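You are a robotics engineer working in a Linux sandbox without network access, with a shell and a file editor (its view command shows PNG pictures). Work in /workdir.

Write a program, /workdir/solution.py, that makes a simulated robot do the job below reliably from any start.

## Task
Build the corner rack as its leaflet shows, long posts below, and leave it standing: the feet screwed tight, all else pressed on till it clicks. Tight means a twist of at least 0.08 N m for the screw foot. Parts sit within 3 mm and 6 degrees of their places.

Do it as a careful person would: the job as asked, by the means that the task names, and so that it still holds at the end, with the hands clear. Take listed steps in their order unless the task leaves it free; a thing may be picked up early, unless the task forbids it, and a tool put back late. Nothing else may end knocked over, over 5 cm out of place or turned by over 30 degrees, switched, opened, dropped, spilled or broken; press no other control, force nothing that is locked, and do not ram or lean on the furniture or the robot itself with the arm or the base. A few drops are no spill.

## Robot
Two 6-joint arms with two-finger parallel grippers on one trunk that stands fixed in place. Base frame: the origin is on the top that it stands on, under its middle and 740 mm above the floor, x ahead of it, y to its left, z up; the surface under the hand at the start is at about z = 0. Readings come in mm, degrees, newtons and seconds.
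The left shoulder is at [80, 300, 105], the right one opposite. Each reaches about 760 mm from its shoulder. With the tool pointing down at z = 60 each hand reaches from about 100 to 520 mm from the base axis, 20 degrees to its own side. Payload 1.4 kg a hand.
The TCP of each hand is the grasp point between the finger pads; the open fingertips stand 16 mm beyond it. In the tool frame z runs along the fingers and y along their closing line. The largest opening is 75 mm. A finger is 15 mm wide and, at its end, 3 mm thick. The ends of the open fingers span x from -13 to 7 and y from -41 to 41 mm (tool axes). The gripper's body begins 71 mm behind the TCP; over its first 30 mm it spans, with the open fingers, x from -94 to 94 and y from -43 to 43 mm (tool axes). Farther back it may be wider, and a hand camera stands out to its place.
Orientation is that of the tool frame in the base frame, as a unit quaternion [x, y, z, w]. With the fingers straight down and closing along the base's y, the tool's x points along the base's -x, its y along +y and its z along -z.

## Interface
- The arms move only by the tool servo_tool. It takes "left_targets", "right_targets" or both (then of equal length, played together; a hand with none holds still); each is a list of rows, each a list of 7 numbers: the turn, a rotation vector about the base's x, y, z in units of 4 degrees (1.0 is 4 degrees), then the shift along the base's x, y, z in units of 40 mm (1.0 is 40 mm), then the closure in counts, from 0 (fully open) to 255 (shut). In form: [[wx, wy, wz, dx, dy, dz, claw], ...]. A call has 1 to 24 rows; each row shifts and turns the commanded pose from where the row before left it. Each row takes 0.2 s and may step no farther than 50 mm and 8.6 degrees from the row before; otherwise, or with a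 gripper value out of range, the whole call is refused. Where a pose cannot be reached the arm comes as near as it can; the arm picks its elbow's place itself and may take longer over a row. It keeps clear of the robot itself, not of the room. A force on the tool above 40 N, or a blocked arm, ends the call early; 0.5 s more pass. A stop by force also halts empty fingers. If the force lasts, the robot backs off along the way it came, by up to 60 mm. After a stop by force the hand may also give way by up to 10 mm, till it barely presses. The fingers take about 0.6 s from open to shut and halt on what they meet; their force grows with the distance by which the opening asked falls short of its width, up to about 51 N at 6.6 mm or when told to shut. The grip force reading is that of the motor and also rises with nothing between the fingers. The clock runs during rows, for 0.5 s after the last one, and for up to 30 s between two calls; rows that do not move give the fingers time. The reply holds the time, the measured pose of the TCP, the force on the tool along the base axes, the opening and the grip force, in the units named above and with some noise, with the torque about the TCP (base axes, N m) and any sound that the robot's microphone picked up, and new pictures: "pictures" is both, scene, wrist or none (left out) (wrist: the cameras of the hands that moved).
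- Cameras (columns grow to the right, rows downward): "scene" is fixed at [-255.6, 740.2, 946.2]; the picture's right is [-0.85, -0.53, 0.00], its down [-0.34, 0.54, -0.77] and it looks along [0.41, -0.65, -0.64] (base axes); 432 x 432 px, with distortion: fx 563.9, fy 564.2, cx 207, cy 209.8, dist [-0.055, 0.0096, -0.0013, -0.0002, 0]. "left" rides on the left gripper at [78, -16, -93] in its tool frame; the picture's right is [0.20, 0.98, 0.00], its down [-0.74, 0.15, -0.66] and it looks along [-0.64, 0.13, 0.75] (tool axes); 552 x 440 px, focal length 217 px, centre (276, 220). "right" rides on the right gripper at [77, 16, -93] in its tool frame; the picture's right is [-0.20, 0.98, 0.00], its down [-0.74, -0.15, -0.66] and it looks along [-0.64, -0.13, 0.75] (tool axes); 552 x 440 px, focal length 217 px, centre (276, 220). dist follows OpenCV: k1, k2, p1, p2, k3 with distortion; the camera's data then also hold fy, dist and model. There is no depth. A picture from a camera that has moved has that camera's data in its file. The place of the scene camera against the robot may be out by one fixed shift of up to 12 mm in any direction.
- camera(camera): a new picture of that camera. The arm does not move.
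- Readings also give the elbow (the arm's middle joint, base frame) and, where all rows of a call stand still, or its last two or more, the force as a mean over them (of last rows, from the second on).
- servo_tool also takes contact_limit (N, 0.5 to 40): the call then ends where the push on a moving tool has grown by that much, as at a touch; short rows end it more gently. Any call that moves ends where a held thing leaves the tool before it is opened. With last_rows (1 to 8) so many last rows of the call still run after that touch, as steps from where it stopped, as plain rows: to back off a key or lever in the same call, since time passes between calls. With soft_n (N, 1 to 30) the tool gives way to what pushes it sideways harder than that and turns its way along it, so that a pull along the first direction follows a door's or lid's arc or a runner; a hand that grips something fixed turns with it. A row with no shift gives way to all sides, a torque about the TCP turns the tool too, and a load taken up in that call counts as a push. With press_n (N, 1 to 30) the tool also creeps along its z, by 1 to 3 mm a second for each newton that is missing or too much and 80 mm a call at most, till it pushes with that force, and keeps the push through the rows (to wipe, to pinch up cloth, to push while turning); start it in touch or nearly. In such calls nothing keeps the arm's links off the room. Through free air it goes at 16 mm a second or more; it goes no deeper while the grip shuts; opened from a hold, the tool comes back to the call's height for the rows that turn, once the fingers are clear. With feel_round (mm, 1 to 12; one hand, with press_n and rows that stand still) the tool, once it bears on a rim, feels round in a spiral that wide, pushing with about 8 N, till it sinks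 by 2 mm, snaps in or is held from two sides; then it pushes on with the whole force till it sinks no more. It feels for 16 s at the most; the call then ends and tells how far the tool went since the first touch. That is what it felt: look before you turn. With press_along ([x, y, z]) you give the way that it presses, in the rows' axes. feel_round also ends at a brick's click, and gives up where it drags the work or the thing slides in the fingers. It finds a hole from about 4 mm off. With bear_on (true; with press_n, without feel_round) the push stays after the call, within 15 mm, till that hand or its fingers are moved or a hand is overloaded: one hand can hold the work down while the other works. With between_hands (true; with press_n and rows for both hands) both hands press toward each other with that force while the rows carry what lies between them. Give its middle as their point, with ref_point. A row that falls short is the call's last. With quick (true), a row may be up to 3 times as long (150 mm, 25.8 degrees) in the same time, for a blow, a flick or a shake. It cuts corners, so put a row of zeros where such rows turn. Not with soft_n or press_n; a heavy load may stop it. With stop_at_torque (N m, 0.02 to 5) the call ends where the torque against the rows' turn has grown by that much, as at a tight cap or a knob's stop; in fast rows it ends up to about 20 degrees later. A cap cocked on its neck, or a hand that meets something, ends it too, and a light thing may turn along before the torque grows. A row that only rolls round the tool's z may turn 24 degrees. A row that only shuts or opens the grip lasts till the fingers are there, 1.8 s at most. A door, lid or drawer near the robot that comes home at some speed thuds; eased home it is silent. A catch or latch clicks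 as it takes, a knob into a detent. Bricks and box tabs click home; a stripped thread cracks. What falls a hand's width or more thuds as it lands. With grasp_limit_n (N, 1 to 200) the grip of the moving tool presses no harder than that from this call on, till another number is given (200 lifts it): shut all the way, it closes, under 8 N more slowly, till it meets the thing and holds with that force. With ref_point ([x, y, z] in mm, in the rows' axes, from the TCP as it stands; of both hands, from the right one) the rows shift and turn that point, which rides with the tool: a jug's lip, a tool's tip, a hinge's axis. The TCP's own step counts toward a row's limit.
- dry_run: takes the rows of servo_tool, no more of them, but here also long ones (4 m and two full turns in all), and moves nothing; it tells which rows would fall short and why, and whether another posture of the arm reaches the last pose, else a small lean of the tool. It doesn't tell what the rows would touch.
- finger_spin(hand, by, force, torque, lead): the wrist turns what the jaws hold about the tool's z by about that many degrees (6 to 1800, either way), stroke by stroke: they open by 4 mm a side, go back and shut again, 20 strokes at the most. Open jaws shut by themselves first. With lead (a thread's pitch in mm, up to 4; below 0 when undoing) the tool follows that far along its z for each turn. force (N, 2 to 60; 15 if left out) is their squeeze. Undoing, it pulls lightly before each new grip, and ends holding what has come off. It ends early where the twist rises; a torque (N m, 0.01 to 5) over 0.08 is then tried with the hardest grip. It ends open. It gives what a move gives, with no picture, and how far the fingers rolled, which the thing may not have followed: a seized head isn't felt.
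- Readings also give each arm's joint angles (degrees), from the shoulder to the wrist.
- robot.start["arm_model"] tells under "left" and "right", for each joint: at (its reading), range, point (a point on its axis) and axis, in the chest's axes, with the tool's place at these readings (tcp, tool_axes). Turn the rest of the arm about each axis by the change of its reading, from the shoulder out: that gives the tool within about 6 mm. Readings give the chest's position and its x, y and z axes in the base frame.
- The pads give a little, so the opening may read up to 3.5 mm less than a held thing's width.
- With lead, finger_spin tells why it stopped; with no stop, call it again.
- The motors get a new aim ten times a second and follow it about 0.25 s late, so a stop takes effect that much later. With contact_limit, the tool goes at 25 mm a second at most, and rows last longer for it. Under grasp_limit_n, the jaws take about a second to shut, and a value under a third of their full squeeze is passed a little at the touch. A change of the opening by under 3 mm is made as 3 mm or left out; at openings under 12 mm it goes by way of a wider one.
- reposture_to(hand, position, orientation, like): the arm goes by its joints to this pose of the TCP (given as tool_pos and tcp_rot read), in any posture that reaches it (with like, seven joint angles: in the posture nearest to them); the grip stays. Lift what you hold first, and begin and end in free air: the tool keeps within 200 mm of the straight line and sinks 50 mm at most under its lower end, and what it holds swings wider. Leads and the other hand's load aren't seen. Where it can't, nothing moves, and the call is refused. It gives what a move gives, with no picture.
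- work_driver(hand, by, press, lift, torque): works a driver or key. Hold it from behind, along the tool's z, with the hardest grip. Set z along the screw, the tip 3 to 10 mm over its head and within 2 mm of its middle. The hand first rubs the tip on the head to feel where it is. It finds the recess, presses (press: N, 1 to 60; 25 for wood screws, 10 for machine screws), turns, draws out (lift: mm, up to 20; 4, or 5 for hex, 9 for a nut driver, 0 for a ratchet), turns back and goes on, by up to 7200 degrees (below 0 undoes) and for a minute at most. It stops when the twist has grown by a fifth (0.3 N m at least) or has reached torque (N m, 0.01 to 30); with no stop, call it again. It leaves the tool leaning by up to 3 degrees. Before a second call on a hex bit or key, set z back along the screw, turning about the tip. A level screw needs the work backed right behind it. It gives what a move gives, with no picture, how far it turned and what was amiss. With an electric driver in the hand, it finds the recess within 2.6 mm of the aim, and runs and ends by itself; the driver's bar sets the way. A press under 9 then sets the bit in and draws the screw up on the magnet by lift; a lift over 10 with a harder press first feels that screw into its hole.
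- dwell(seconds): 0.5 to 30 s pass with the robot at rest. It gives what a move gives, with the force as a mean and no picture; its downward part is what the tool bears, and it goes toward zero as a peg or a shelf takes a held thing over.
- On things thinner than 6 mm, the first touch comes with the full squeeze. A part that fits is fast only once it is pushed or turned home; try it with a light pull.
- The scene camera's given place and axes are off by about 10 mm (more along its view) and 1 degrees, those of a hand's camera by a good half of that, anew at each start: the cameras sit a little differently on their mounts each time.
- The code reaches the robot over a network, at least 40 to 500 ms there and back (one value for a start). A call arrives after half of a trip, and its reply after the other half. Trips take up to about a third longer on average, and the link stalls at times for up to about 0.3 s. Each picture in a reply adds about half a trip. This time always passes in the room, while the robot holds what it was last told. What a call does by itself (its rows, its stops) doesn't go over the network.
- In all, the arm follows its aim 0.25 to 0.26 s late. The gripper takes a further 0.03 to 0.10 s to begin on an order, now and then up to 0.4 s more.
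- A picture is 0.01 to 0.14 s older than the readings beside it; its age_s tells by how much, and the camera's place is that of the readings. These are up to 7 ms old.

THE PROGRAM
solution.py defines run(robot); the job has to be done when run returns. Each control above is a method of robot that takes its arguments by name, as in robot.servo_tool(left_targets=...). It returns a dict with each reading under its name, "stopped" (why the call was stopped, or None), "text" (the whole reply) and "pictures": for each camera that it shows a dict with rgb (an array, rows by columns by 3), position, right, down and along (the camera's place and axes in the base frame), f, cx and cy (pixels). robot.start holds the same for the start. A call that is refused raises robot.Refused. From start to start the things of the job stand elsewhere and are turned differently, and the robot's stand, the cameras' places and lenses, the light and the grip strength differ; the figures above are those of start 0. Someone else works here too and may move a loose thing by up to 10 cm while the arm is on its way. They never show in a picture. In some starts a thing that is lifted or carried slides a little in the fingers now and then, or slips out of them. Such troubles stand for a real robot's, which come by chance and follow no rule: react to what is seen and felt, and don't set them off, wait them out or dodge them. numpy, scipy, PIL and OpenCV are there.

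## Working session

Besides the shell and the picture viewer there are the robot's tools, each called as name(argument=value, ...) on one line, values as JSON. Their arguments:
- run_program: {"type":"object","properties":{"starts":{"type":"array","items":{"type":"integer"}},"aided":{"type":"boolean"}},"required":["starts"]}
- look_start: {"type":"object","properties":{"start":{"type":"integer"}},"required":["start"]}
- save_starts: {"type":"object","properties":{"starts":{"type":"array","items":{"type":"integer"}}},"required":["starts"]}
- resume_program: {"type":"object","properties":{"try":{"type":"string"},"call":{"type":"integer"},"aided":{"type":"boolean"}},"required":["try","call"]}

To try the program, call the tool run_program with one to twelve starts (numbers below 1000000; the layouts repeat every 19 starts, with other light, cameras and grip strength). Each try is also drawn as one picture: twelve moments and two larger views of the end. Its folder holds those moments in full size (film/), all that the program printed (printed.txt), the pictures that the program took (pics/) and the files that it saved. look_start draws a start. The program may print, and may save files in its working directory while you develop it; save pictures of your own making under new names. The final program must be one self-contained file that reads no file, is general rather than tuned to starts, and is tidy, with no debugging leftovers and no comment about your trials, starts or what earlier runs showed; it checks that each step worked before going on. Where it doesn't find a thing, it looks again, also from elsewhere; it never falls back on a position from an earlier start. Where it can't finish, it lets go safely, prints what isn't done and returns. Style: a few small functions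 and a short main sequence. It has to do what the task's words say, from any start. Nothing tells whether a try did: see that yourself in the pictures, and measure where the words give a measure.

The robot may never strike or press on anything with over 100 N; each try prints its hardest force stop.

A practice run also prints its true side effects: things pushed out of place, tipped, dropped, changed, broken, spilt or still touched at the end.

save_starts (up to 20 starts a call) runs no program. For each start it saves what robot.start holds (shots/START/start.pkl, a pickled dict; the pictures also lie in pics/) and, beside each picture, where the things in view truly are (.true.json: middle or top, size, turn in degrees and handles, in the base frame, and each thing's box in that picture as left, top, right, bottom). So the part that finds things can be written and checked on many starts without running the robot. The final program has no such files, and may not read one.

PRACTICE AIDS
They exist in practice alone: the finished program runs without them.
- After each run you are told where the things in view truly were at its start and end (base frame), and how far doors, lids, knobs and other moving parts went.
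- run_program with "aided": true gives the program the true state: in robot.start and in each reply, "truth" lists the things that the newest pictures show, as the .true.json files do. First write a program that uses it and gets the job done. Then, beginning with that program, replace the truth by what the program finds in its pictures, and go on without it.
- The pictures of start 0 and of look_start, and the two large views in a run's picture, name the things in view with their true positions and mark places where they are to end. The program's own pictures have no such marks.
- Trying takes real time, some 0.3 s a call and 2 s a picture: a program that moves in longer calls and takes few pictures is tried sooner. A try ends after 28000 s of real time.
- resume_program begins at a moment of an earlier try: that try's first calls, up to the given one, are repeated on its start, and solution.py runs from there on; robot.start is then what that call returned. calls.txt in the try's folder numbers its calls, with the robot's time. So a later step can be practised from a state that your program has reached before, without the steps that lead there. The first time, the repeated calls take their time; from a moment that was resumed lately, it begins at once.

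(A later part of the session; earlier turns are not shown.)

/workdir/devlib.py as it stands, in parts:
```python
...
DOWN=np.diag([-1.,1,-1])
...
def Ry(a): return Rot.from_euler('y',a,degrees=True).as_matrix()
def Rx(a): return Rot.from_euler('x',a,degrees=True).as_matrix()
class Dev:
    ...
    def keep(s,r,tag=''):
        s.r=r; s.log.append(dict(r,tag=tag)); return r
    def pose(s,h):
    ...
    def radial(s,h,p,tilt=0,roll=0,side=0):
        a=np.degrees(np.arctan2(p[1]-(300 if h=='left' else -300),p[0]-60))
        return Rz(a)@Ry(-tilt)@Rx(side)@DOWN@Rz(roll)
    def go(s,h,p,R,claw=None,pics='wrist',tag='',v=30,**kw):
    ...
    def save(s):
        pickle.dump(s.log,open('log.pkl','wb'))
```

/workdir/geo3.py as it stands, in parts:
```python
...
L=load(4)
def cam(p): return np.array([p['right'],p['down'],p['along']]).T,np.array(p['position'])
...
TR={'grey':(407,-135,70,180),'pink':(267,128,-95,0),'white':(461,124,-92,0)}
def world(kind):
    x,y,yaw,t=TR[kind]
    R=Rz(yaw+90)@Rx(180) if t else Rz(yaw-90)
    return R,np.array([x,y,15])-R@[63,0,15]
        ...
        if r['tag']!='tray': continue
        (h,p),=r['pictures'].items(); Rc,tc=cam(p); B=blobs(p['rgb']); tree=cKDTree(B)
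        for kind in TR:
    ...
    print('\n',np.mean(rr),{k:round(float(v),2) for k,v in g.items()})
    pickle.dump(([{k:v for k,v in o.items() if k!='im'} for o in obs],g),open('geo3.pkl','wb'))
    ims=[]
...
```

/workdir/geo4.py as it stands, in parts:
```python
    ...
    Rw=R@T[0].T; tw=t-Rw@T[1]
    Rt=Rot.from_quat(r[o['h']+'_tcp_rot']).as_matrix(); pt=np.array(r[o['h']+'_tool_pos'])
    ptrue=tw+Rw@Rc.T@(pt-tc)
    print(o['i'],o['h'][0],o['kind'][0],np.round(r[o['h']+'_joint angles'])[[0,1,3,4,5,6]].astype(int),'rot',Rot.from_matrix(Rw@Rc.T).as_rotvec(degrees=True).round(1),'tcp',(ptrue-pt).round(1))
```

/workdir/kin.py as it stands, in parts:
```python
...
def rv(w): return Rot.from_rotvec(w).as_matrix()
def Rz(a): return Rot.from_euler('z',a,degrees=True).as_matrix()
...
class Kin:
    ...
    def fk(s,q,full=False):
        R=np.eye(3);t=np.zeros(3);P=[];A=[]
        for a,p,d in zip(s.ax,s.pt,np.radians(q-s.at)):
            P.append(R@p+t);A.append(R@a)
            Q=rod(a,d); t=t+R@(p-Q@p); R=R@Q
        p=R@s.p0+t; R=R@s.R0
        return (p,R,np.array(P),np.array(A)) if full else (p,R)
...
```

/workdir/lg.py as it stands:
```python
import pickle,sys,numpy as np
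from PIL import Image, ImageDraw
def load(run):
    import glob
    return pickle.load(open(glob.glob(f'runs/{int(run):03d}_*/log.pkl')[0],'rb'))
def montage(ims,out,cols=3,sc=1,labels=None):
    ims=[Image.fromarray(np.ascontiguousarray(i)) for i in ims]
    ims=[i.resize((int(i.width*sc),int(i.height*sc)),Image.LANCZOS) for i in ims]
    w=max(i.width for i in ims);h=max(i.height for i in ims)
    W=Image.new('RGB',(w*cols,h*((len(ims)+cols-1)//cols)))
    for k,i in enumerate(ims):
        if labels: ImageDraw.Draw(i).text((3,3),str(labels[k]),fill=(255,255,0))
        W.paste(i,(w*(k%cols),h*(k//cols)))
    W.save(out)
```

View /workdir/v/m.png

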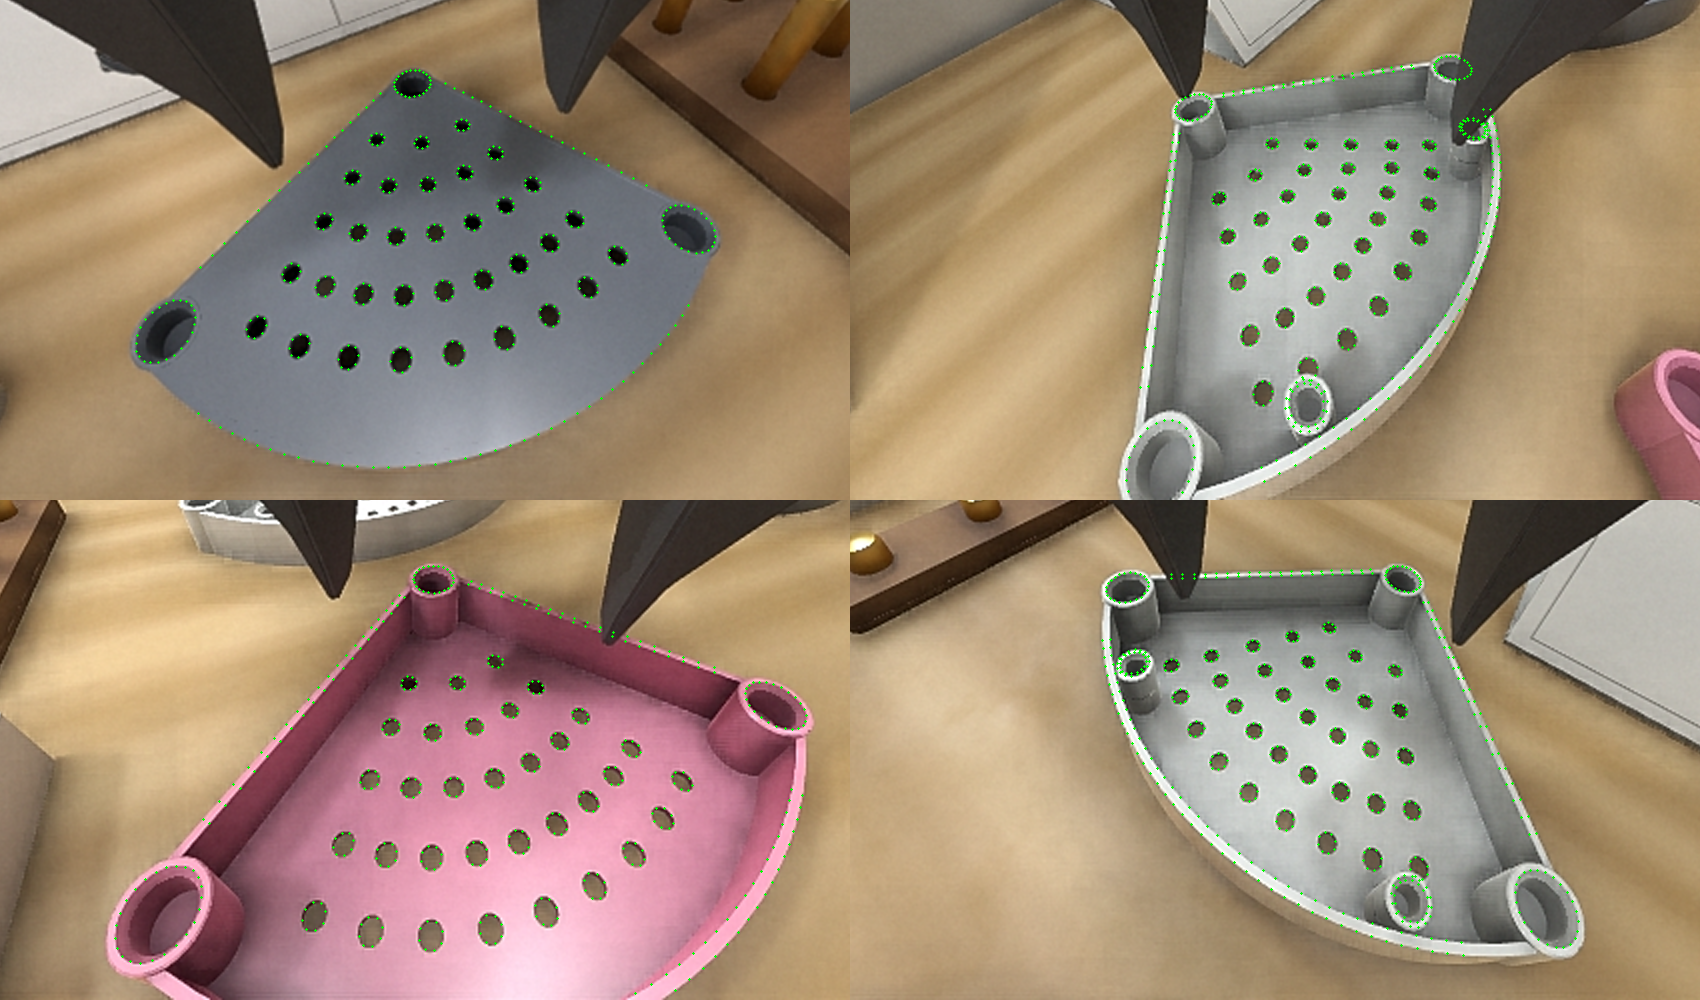

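```bash
cd /workdir; cat > geo5.py <<'E'
from geo3 import *
from kin import Kin,J
obs,g=pickle.load(open('geo3.pkl','rb'))
np.set_printoptions(linewidth=200,suppress=True)
for h in('right','left'):
    K=Kin(L[0],h); O=[o for o in obs if o['h']==h]
    r=L[0];Rc,tc=cam(r['pictures'][h]); Rt=Rot.from_quat(r[h+'_tcp_rot']).as_matrix(); Rm=Rt.T@Rc; tm=Rt.T@(tc-r[h+'_tool_pos'])
    Q=np.array([np.array(r[h+'_joint angles'])[J] for r in L])
    def res(x,use):
        dq,w,t,k,b,tr,base=x[:6],x[6:9],x[9:12],x[12:18]*use[0],x[18:24]*use[1],x[24:33].reshape(3,3),x[33:39]*use[2]
        out=[]
        for o in O:
            q=Q[o['i']]; p,R,P,A=K.fk(q,True)
            ms=[(P[1]+P[2])/2,(P[2]+P[3])/2,P[3],p+R@[-44,0,-120]]; wt=[1.3,1.,.5,1.]; first=[1,2,3,5]
            tau=np.array([sum(m*9.81*np.cross(c-P[j],[0,0,-1])@A[j]/1000 for c,m,f in zip(ms,wt,first) if f>=j) for j in range(6)])
            dirn=np.sign(Q[o['i']]-Q[o['i']-1])
            p1,R1=K.fk(q+dq+k*tau+b*dirn)
            Rc,tc=cam(L[o['i']]['pictures'][h])
            tc=p1+R1@R.T@(tc-p)+R1@t; Rc=R1@rv(np.radians(w))@R.T@Rc
            Rb=rv(np.radians(base[:3])); tc=Rb@(tc-P[0])+P[0]+base[3:]; Rc=Rb@Rc
            Rw,tw=world(o['kind']); d=tr[list(TR).index(o['kind'])]; c=Rw@[63,0,0]+tw; Rw=Rz(d[2])@Rw; c=c+[d[0],d[1],0]
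            out.append(np.r_[Rc@(o['T'][0]@[63,0,0]+o['T'][1])+tc-c,Rot.from_matrix(Rc@o['T'][0]@Rw.T).as_rotvec(degrees=True)])
        return np.array(out)
    sig=np.r_[[2]*6,[.6]*3,[5]*3,[1]*6,[.5]*6,[.7,.7,.4]*3,[.5]*3,[3]*3]
    for use in((0,0,0),(1,0,0),(1,1,0),(1,1,1)):
        s=least_squares(lambda x:np.r_[(res(x,use)/[.5,.5,.5,.2,.2,.2]).ravel(),x/sig],np.zeros(39)); x=s.x.round(2)
        print(h,use,'rms',res(s.x,use).std(0).round(2),'\n  dq',x[:6],'cam',x[6:12],'k',x[12:18],'b',x[18:24],'\n  tr',x[24:33],'base',x[33:])
E
python3 geo5.py
```

```text
right (0, 0, 0) rms [0.58 0.64 0.46 0.23 0.2  0.19] 
  dq [ 0.66  0.37 -0.45  0.84  2.37  0.31] cam [-0.34 -0.33  0.27 -9.26 -9.45  6.46] k [-0. -0. -0.  0.  0. -0.] b [-0.  0.  0.  0. -0.  0.] 
  tr [ 0.55 -1.86  0.1  -1.08  1.47 -0.3   0.    0.    0.  ] base [0. 0. 0. 0. 0. 0.]
right (1, 0, 0) rms [0.48 0.65 0.47 0.22 0.2  0.19] 
  dq [ 0.65  0.01 -0.45  0.94  2.33  0.35] cam [-0.29 -0.32  0.28 -9.38 -9.33  7.58] k [-0.    0.03 -0.02  0.44 -0.04  0.  ] b [-0.  0. -0. -0.  0. -0.] 
  tr [ 0.3  -1.89  0.05 -1.05  1.47 -0.34  0.    0.    0.  ] base [0. 0. 0. 0. 0. 0.]
right (1, 1, 0) rms [0.41 0.56 0.46 0.22 0.18 0.14] 
  dq [ 0.7   0.08 -0.26  0.99  2.32  0.3 ] cam [-0.27 -0.34  0.27 -9.54 -9.33  7.57] k [ 0.    0.04 -0.08  0.48  0.38  0.  ] b [-0.07 -0.02  0.02 -0.01  0.01 -0.06] 
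  tr [ 0.64 -1.43  0.14 -0.63  1.74 -0.32  0.    0.    0.  ] base [0. 0. 0. 0. 0. 0.]
right (1, 1, 1) rms [0.4  0.57 0.36 0.21 0.17 0.14] 
  dq [ 0.67  0.64 -1.12  1.09  2.22  0.25] cam [-0.3  -0.31  0.27 -9.67 -9.43  7.65] k [-0.    0.03  0.05  0.41  0.48  0.  ] b [-0.08 -0.03  0.02 -0.01 -0.01 -0.06] 
  tr [ 0.75 -1.49  0.22 -0.76  1.52 -0.25 -0.    0.   -0.  ] base [ 0.17 -0.47  0.04  0.24 -0.57 -0.55]
left (0, 0, 0) rms [0.74 0.61 0.87 0.27 0.21 0.23] 
  dq [-0.28 -0.21  0.57 -0.07  0.55  2.63] cam [-0.72  0.27 -0.35 -3.74  3.96  2.82] k [-0.  0. -0.  0. -0. -0.] b [-0.  0. -0. -0.  0.  0.] 
  tr [ 1.59 -2.34  0.34 -0.4  -0.15 -0.21  1.3  -0.28  0.44] base [0. 0. 0. 0. 0. 0.]
left (1, 0, 0) rms [0.83 0.64 0.66 0.25 0.16 0.22] 
  dq [-0.3  -1.11  1.96 -0.16  0.53  2.62] cam [-0.71  0.32 -0.32 -4.07  3.88  3.86] k [-0.    0.06 -0.21  0.49  0.08  0.01] b [ 0. -0.  0. -0. -0. -0.] 
  tr [ 0.95 -1.55  0.31 -0.86  0.15 -0.24  0.55  0.15  0.41] base [0. 0. 0. 0. 0. 0.]
left (1, 1, 0) rms [0.8  0.56 0.64 0.24 0.16 0.19] 
  dq [-0.22 -1.04  1.67 -0.22  0.55  2.69] cam [-0.72  0.27 -0.32 -4.49  3.78  3.56] k [-0.    0.06 -0.15  0.61  0.31  0.01] b [-0.1   0.01 -0.01  0.05 -0.03 -0.07] 
  tr [ 1.06 -1.52  0.4  -0.77 -0.2  -0.21  0.57  0.05  0.49] base [0. 0. 0. 0. 0. 0.]
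left (1, 1, 1) rms [0.56 0.47 0.48 0.19 0.15 0.15] 
  dq [-0.09  0.14  0.23 -0.19  0.1   2.78] cam [-0.7   0.22 -0.33 -4.71  4.09  4.75] k [0.   0.03 0.05 0.51 0.86 0.01] b [-0.14 -0.02  0.01  0.04 -0.03 -0.02] 
  tr [ 0.18 -1.3   0.24 -0.93  0.59 -0.27  0.77  0.53  0.37] base [ 0.15 -0.76  0.01 -0.53  3.32  1.37]
```

```bash
cd /workdir
cat devlib.py > solution.py; cat >> solution.py <<'E'
def run(robot):
    D=Dev(robot)
    def g(h,p,tilt=0,roll=0,side=0,**k): return D.go(h,p,D.radial(h,p,tilt,roll,side),**k)
    g('right',[397,-297,160],10,pics='none')
    g('left',[397,297,160],10,pics='none')
    g('right',[260,-150,110],0,pics='none')
    g('left',[260,200,110],0,pics='none')
    for c in (0,60,120,180,255,0):
        D.keep(robot.servo_tool(right_targets=[[0]*6+[c]]*4,left_targets=[[0]*6+[c]]*4,pictures='wrist'),'open')
        print(c,D.r['right_gripper_width'],D.r['right_grip_force'])
    g('right',[280,-100,90],0,pics='none')
    g('left',[230,100,260],60,pics='none')
    for roll in (0,-40,-90,45):
        g('right',[280,-100,90],0,roll,pics='none')
        D.go('left',[260,10,260],Rz(-80)@Ry(-65)@DOWN,tag='grip')
        D.keep(robot.camera(camera='scene'))
    g('right',[280,-100,90],0,-40,pics='none',claw=255)
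    D.go('left',[260,10,260],Rz(-80)@Ry(-65)@DOWN,tag='grip')
    g('right',[300,-60,170],20,-40,pics='none',claw=0)
    D.go('left',[260,10,260],Rz(-80)@Ry(-65)@DOWN,tag='grip')
    D.save()
E
```

```text
(no output)
```

run_program(starts=[0])

```text
start 0: the program crashed; ended at 33 s after 15 calls; force stops 0; side effects: none; picture: runs/005_start0/film.png
truly, at the start (base frame, mm): grey corner tray middle [407.0, -135.0, 15.0], turned 70.0 degrees; screw foot middle [270.0, -304.0, 23.0], turned -90.0 degrees; screw foot middle [270.0, -360.0, 23.0], turned -90.0 degrees; screw foot middle [270.0, -416.0, 23.0], turned -90.0 degrees; long post middle [438.0, -304.0, 59.0], turned -90.0 degrees; long post middle [438.0, -360.0, 59.0], turned -90.0 degrees; long post middle [438.0, -416.0, 59.0], turned -90.0 degrees; pink corner tray middle [267.0, 128.0, 15.0], turned -95.0 degrees; short post middle [382.0, -304.0, 43.0], turned -90.0 degrees; short post middle [382.0, -360.0, 43.0], turned -90.0 degrees; short post middle [382.0, -416.0, 43.0], turned -90.0 degrees; white corner tray middle [461.0, 124.0, 15.0], turned -92.0 degrees; post finial middle [545.0, -390.0, 11.0], turned 137.0 degrees; post finial middle [199.0, -200.0, 11.0], turned -10.0 degrees; post finial middle [218.0, -394.0, 11.0], turned -96.0 degrees; guard rail middle [451.0, -480.0, 4.0], turned 177.0 degrees
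truly, at the end (base frame, mm): grey corner tray middle [407.0, -135.0, 15.0], turned 70.0 degrees; screw foot middle [270.0, -304.0, 23.0], turned -90.0 degrees; screw foot middle [270.0, -360.0, 23.0], turned -90.0 degrees; screw foot middle [270.0, -416.0, 23.0], turned -90.0 degrees; long post middle [438.0, -304.0, 59.0], turned -90.0 degrees; long post middle [438.0, -360.0, 59.0], turned -90.0 degrees; long post middle [438.0, -416.0, 59.0], turned -90.0 degrees; pink corner tray middle [267.0, 128.0, 15.0], turned -95.0 degrees; short post middle [382.0, -304.0, 43.0], turned -90.0 degrees; short post middle [382.0, -360.0, 43.0], turned -90.0 degrees; short post middle [382.0, -416.0, 43.0], turned -90.0 degrees; white corner tray middle [461.0, 124.0, 15.0], turned -92.0 degrees; post finial middle [199.0, -200.0, 11.0], turned -10.0 degrees; post finial middle [218.0, -394.0, 11.0], turned -96.0 degrees; guard rail middle [451.0, -480.0, 4.0], turned 177.0 degrees; post block middle [375.0, -360.0, 11.0], turned -90.0 degrees
1 right go [ 397 -297  160] got [ 397.6 -297.   158.9] rot err [-0.1 -0.6  0.2] None 1.4 [2.3, -0.3, -0.5] []
2 left go [397 297 160] got [397.  296.1 159.7] rot err [ 0.3 -0.2 -0.3] None 3.0 [3.1, -0.6, 1.5] []
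3 right go [ 260 -150  110] got [ 259.5 -150.1  110.7] rot err [-0.   0.5 -0.2] None 5.6 [2.3, 0.3, 0.3] []
4 left go [260 200 110] got [260.7 199.9 108. ] rot err [-0.3  0.1  0. ] None 8.0 [2.8, -1.3, 1.6] []
0 75.0 0.1
60 57.1 0.0
120 40.0 0.1
180 22.1 0.0
255 0.0 39.7
0 75.0 0.1
11 right go [ 280 -100   90] got [ 278.7 -101.7   89.6] rot err [-0.2  0.2  0.4] None 24.7 [-1.8, -1.4, -0.4] []
12 left go [230 100 260] got [229.  102.7 262.2] rot err [-0.  -0.1 -0.3] None 27.9 [0.9, 0.2, 2.4] []
13 right go [ 280 -100   90] got [280.3 -99.2  89.5] rot err [-0.1  0.1  0.1] None 29.4 [-4.6, -5.3, -2.5] []
14 left go [260  10 260] got [256.9   9.2 259.4] rot err [-0.1 -0.2  0.4] None 31.6 [1.8, 0.1, 1.9] []
Traceback (most recent call last):
  File "solution.py", line 43, in run
    g('right',[280,-100,90],0,roll,pics='none')
    ~^^^^^^^^^^^^^^^^^^^^^^^^^^^^^^^^^^^^^^^^^^
  File "solution.py", line 32, in g
    def g(h,p,tilt=0,roll=0,side=0,**k): return D.go(h,p,D.radial(h,p,tilt,roll,side),**k)
                                                ~~~~^^^^^^^^^^^^^^^^^^^^^^^^^^^^^^^^^^^^^^
  File "solution.py", line 20, in go
    p0,R0=s.pose(h)
          ~~~~~~^^^
  File "solution.py", line 14, in pose
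    r=s.r; return np.array(r[h+'_tool_pos']),Rot.from_quat(r[h+'_tcp_rot']).as_matrix()
                           ~^^^^^^^^^^^^^^^
KeyError: 'right_tool_pos'
```

```bash
cd /workdir; sed -i "s/s.r=r; s.log.append(dict(r,tag=tag)); return r/s.r=r if 'left_tool_pos' in r else {**s.r,**r}; s.log.append(dict(s.r,tag=tag)); return r/" devlib.py solution.py
```

```text
(no output)
```

run_program(starts=[0], aided=true)

```text
start 0: the program ran to its end; ended at 55 s after 28 calls; force stops 0; side effects: none; picture: runs/006_start0/film.png
truly, at the start (base frame, mm): grey corner tray middle [407.0, -135.0, 15.0], turned 70.0 degrees; screw foot middle [270.0, -304.0, 23.0], turned -90.0 degrees; screw foot middle [270.0, -360.0, 23.0], turned -90.0 degrees; screw foot middle [270.0, -416.0, 23.0], turned -90.0 degrees; long post middle [438.0, -304.0, 59.0], turned -90.0 degrees; long post middle [438.0, -360.0, 59.0], turned -90.0 degrees; long post middle [438.0, -416.0, 59.0], turned -90.0 degrees; pink corner tray middle [267.0, 128.0, 15.0], turned -95.0 degrees; short post middle [382.0, -304.0, 43.0], turned -90.0 degrees; short post middle [382.0, -360.0, 43.0], turned -90.0 degrees; short post middle [382.0, -416.0, 43.0], turned -90.0 degrees; white corner tray middle [461.0, 124.0, 15.0], turned -92.0 degrees; post finial middle [545.0, -390.0, 11.0], turned 137.0 degrees; post finial middle [199.0, -200.0, 11.0], turned -10.0 degrees; post finial middle [218.0, -394.0, 11.0], turned -96.0 degrees; guard rail middle [451.0, -480.0, 4.0], turned 177.0 degrees
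truly, at the end (base frame, mm): grey corner tray middle [407.0, -135.0, 15.0], turned 70.0 degrees; screw foot middle [270.0, -304.0, 23.0], turned -90.0 degrees; screw foot middle [270.0, -360.0, 23.0], turned -90.0 degrees; screw foot middle [270.0, -416.0, 23.0], turned -90.0 degrees; long post middle [438.0, -416.0, 59.0], turned -90.0 degrees; pink corner tray middle [267.0, 128.0, 15.0], turned -95.0 degrees; short post middle [382.0, -304.0, 43.0], turned -90.0 degrees; short post middle [382.0, -360.0, 43.0], turned -90.0 degrees; short post middle [382.0, -416.0, 43.0], turned -90.0 degrees; white corner tray middle [461.0, 124.0, 15.0], turned -92.0 degrees; post finial middle [199.0, -200.0, 11.0], turned -10.0 degrees; post finial middle [218.0, -394.0, 11.0], turned -96.0 degrees; guard rail middle [451.0, -480.0, 4.0], turned 177.0 degrees; post block middle [375.0, -360.0, 11.0], turned -90.0 degrees; corner rack leaflet middle [644.0, -145.0, 133.0], turned -90.0 degrees; little drawer middle [270.0, 314.0, 19.0], turned -180.0 degrees
1 right go [ 397 -297  160] got [ 397.6 -297.   158.9] rot err [-0.1 -0.6  0.2] None 1.4 [2.3, -0.3, -0.5] []
2 left go [397 297 160] got [397.2 296.2 159.9] rot err [ 0.2 -0.2 -0.1] None 3.0 [3.2, -0.5, 1.5] []
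3 right go [ 260 -150  110] got [ 259.5 -150.1  110.7] rot err [-0.   0.5 -0.2] None 5.6 [2.3, 0.3, 0.3] []
4 left go [260 200 110] got [260.5 199.8 108.8] rot err [0.1 0.2 0. ] None 8.0 [2.4, -0.4, 1.5] []
0 75.0 0.0
60 57.1 0.0
120 40.0 0.0
180 22.1 0.1
255 0.0 39.2
0 75.0 0.1
11 right go [ 280 -100   90] got [ 278.7 -102.    89.5] rot err [-0.2  0.2  0.4] None 24.7 [-1.8, -1.6, 0.4] []
12 left go [230 100 260] got [229.5 103.  260.4] rot err [ 0.1 -0.2 -0.1] None 27.9 [0.0, 1.4, -2.1] []
13 right go [ 280 -100   90] got [281.4 -99.2  89.5] rot err [0.  0.  0.2] None 29.4 [-4.6, -4.5, -3.3] []
14 left go [260  10 260] got [257.4  10.1 258.5] rot err [-0.1 -0.4 -0.2] None 31.6 [-1.3, 0.6, -1.6] []
16 right go [ 280 -100   90] got [280.7 -99.   89.7] rot err [ 0.3 -0.2  9.1] None 34.8 [1.5, 1.1, -0.4] ['row 6 (row 6: the arm would meet the other arm; short by 1.0 mm and 7.0 degrees)']
17 left go [260  10 260] got [257.2   9.9 258.8] rot err [-0.1 -0.4 -0.2] None 35.9 [-1.4, 0.1, -0.8] ['row 1 (row 1: the arm would meet the other arm; short by 3.0 mm and 0.0 degrees)']
19 right go [ 280 -100   90] got [280.6 -99.   89.7] rot err [ 0.4 -0.  59.1] None 38.1 [2.0, 1.0, 1.3] ['row 1 (row 1: the arm would meet the other arm; short by 0.0 mm and 7.0 degrees)']
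20 left go [260  10 260] got [257.3   9.9 259. ] rot err [-0.  -0.3 -0.2] None 39.5 [-0.9, 0.4, -1.9] []
22 right go [ 280 -100   90] got [279.  -99.4  90. ] rot err [ 0.1 -0.1 -0.9] None 43.8 [1.2, 1.6, -0.5] []
23 left go [260  10 260] got [261.1   9.2 260.7] rot err [0.1 0.2 0.1] None 45.3 [-1.0, -0.5, -0.9] []
25 right go [ 280 -100   90] got [ 281.7 -101.1   89.3] rot err [-0.2 -0.2 10. ] None 49.8 [2.2, 1.7, 0.9] ['row 13 (row 13: the arm would meet the other arm; short by 0.0 mm and 6.0 degrees)']
26 left go [260  10 260] got [261.    9.1 260.9] rot err [0.1 0.3 0.2] None 51.2 [0.0, 0.4, 0.2] []
27 right go [300 -60 170] got [281.6 -98.2  94.5] rot err [ 11.7 -14.9  11.1] None 53.2 [0.0, 0.5, -1.1] ['row 1 (row 1: the arm would meet the other arm; short by 16.0 mm and 4.0 degrees)']
28 left go [260  10 260] got [260.3   9.8 260.6] rot err [0.1 0.3 0.1] None 54.6 [1.6, -0.3, 1.0] []
```

```bash
cd /workdir; python3 -c "
from lg import *
L=load(6)
I=[i for i,r in enumerate(L) if r['tag']=='grip']
print(I)
montage([L[i]['pictures']['left']['rgb'][::-1,::-1][120:] for i in I],'v/m.png',3,1.1,I)
"
```

```text
[14, 17, 20, 23, 26, 28]
```

View /workdir/v/m.png

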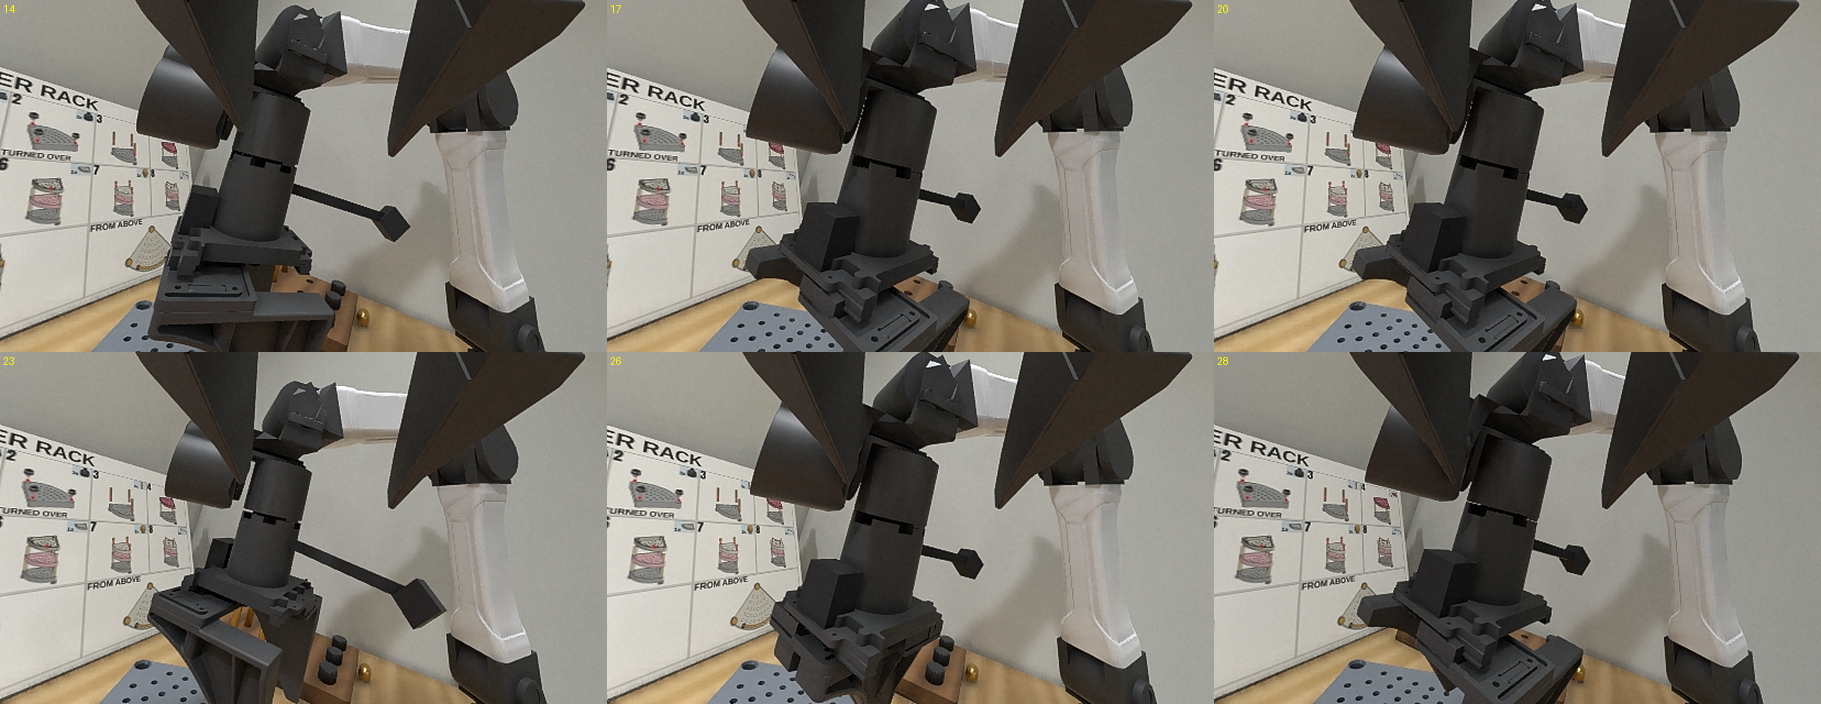

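```bash
cd /workdir; cat devlib.py > solution.py; cat >> solution.py <<'E'
def run(robot):
    D=Dev(robot)
    def g(h,p,tilt=0,roll=0,side=0,**k): return D.go(h,p,D.radial(h,p,tilt,roll,side),**k)
    g('right',[397,-297,160],10,pics='none')
    g('left',[397,297,160],10,pics='none')
    g('right',[280,-100,140],0,pics='none')
    g('left',[300,250,230],50,pics='none')
    D.go('left',[280,130,240],Rz(-80)@Ry(-60)@DOWN,tag='')
    for yaw,c in ((0,0),(0,255),(90,255),(90,0),(-70,0)):
        D.go('right',[280,-100,140],Rz(yaw)@DOWN,claw=c,pics='none')
        D.go('left',[280,130,240],Rz(-80)@Ry(-60)@DOWN,tag='grip')
    D.save()
E
```

```text
(no output)
```

run_program(starts=[0], aided=true)

```text
start 0: the program ran to its end; ended at 36 s after 15 calls; force stops 0; side effects: none; picture: runs/007_start0/film.png
truly, at the start (base frame, mm): grey corner tray middle [407.0, -135.0, 15.0], turned 70.0 degrees; screw foot middle [270.0, -304.0, 23.0], turned -90.0 degrees; screw foot middle [270.0, -360.0, 23.0], turned -90.0 degrees; screw foot middle [270.0, -416.0, 23.0], turned -90.0 degrees; long post middle [438.0, -304.0, 59.0], turned -90.0 degrees; long post middle [438.0, -360.0, 59.0], turned -90.0 degrees; long post middle [438.0, -416.0, 59.0], turned -90.0 degrees; pink corner tray middle [267.0, 128.0, 15.0], turned -95.0 degrees; short post middle [382.0, -304.0, 43.0], turned -90.0 degrees; short post middle [382.0, -360.0, 43.0], turned -90.0 degrees; short post middle [382.0, -416.0, 43.0], turned -90.0 degrees; white corner tray middle [461.0, 124.0, 15.0], turned -92.0 degrees; post finial middle [545.0, -390.0, 11.0], turned 137.0 degrees; post finial middle [199.0, -200.0, 11.0], turned -10.0 degrees; post finial middle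 [218.0, -394.0, 11.0], turned -96.0 degrees; guard rail middle [451.0, -480.0, 4.0], turned 177.0 degrees
truly, at the end (base frame, mm): grey corner tray middle [407.0, -135.0, 15.0], turned 70.0 degrees; screw foot middle [270.0, -304.0, 23.0], turned -90.0 degrees; screw foot middle [270.0, -360.0, 23.0], turned -90.0 degrees; screw foot middle [270.0, -416.0, 23.0], turned -90.0 degrees; long post middle [438.0, -304.0, 59.0], turned -90.0 degrees; long post middle [438.0, -360.0, 59.0], turned -90.0 degrees; long post middle [438.0, -416.0, 59.0], turned -90.0 degrees; pink corner tray middle [267.0, 128.0, 15.0], turned -95.0 degrees; short post middle [382.0, -304.0, 43.0], turned -90.0 degrees; short post middle [382.0, -360.0, 43.0], turned -90.0 degrees; short post middle [382.0, -416.0, 43.0], turned -90.0 degrees; white corner tray middle [461.0, 124.0, 15.0], turned -92.0 degrees; post finial middle [545.0, -390.0, 11.0], turned 137.0 degrees; post finial middle [199.0, -200.0, 11.0], turned -10.0 degrees; post finial middle [218.0, -394.0, 11.0], turned -96.0 degrees; guard rail middle [451.0, -480.0, 4.0], turned 177.0 degrees
1 right go [ 397 -297  160] got [ 396.9 -296.3  158.4] rot err [ 0.  -0.5  0.2] None 1.4 [-3.0, -1.2, -1.7] []
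2 left go [397 297 160] got [397.2 296.2 158.7] rot err [ 0.1 -0.6 -0. ] None 3.0 [2.3, -0.4, 0.6] []
3 right go [ 280 -100  140] got [ 279.9 -101.7  141.7] rot err [-0.2  0.5 -0.2] None 5.8 [-0.9, -2.1, -1.8] []
4 left go [300 250 230] got [300.1 249.6 230.6] rot err [0.1 0.6 0.1] None 8.4 [1.0, 1.5, -0.3] []
5 left go [280 130 240] got [280.6 132.8 238.9] rot err [ 0.  -0.  -0.8] None 11.7 [-1.9, -0.8, -1.2] []
6 right go [ 280 -100  140] got [280.1 -98.1 137.6] rot err [ 0.  -0.5 -0.5] None 14.5 [1.0, 1.5, 1.0] []
7 left go [280 130 240] got [279.5 129.9 240.3] rot err [-0.1 -0.1  0. ] None 15.9 [-0.8, -0.6, -1.5] []
8 right go [ 280 -100  140] got [ 279.2 -100.2  140.6] rot err [-0.3 -0.1  0.3] None 18.2 [1.5, 1.1, 0.0] []
9 left go [280 130 240] got [279.5 129.8 240.5] rot err [-0.1 -0.   0.1] None 19.6 [-1.4, 0.1, -1.4] []
10 right go [ 280 -100  140] got [ 282.  -101.2  141.2] rot err [-0.2  0.2  0.6] None 23.7 [1.3, 0.2, 1.6] []
11 left go [280 130 240] got [280.2 129.5 240.1] rot err [-0.1 -0.1  0.1] None 25.1 [-0.7, -0.2, -1.8] []
12 right go [ 280 -100  140] got [279.9 -99.7 140.4] rot err [-0.1  0.1 -0.4] None 26.7 [2.1, 1.5, -0.3] []
13 left go [280 130 240] got [280.8 129.8 240. ] rot err [ 0.1  0.1 -0.1] None 28.1 [1.3, -0.2, 1.5] []
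14 right go [ 280 -100  140] got [279.9 -98.  139.7] rot err [-0.1 -0.1 -0.8] None 34.1 [-2.2, -1.3, -2.0] []
15 left go [280 130 240] got [280.7 129.8 239.8] rot err [0.1 0.1 0. ] None 35.5 [0.6, -0.7, 0.9] []
```

```bash
cd /workdir; cat > geo6.py <<'E'
from lg import *
import cv2
from kin import *
L=load(7)
cal={'left':([-0.28,-0.21,0.57,-0.07,0.55,2.63],[-0.72,0.27,-0.35],[-3.74,3.96,2.82]),'right':([0.66,0.37,-0.45,0.84,2.37,0.31],[-0.34,-0.33,0.27],[-9.26,-9.45,6.46])}
def true(r,h):
    K=Kin(L[0],h); q=np.array(r[h+'_joint angles'])[J]; p,R=K.fk(q); p1,R1=K.fk(q+cal[h][0])
    if h not in r['pictures']: return p1,R1
    c=r['pictures'][h]; Rc=np.array([c['right'],c['down'],c['along']]).T
    return p1,R1,p1+R1@R.T@(c['position']-p)+R1@cal[h][2],R1@rv(np.radians(cal[h][1]))@R.T@Rc
if __name__=='__main__':
  I=[i for i,r in enumerate(L) if r['tag']=='grip']; ims=[]
  for i,ax,off in zip(I,(0,0,1,1,1),(37,0,0,0,-90)):
    r=L[i]; p,R=true(r,'right'); _,_,tc,Rc=true(r,'left'); s=3
    Z,U=np.meshgrid(np.arange(-180,40,1/s),np.arange(-120,110,1/s),indexing='ij')
    X=np.stack([U,0*U+off,Z] if ax==0 else [0*U+off,U,Z],-1)@R.T+p; d=(X-tc)@Rc
    im=cv2.remap(r['pictures']['left']['rgb'],(217*d[...,0]/d[...,2]+275.5).astype('f4'),(217*d[...,1]/d[...,2]+219.5).astype('f4'),cv2.INTER_CUBIC)
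    im=(255*(im/255.)**.6).astype('u1')
    for z in range(-180,40,20):
        for u in range(-120,110,20): cv2.circle(im,((u+120)*s,(z+180)*s),3 if u==0 or z==0 else 1,(255,0,0),-1)
    ims.append(im); print(R.T@(tc-p))
  montage(ims[:4],'v/m.png',2)
E
python3 geo6.py
```

```text
[ 33.21026569 340.61987853 -97.31383079]
[ 37.16951457 342.86792045 -94.00810746]
[-343.34296686   40.81460081  -90.0826055 ]
[-342.06429194   31.82410437  -91.69760012]
[331.31234305  86.34371227 -96.02836332]
```

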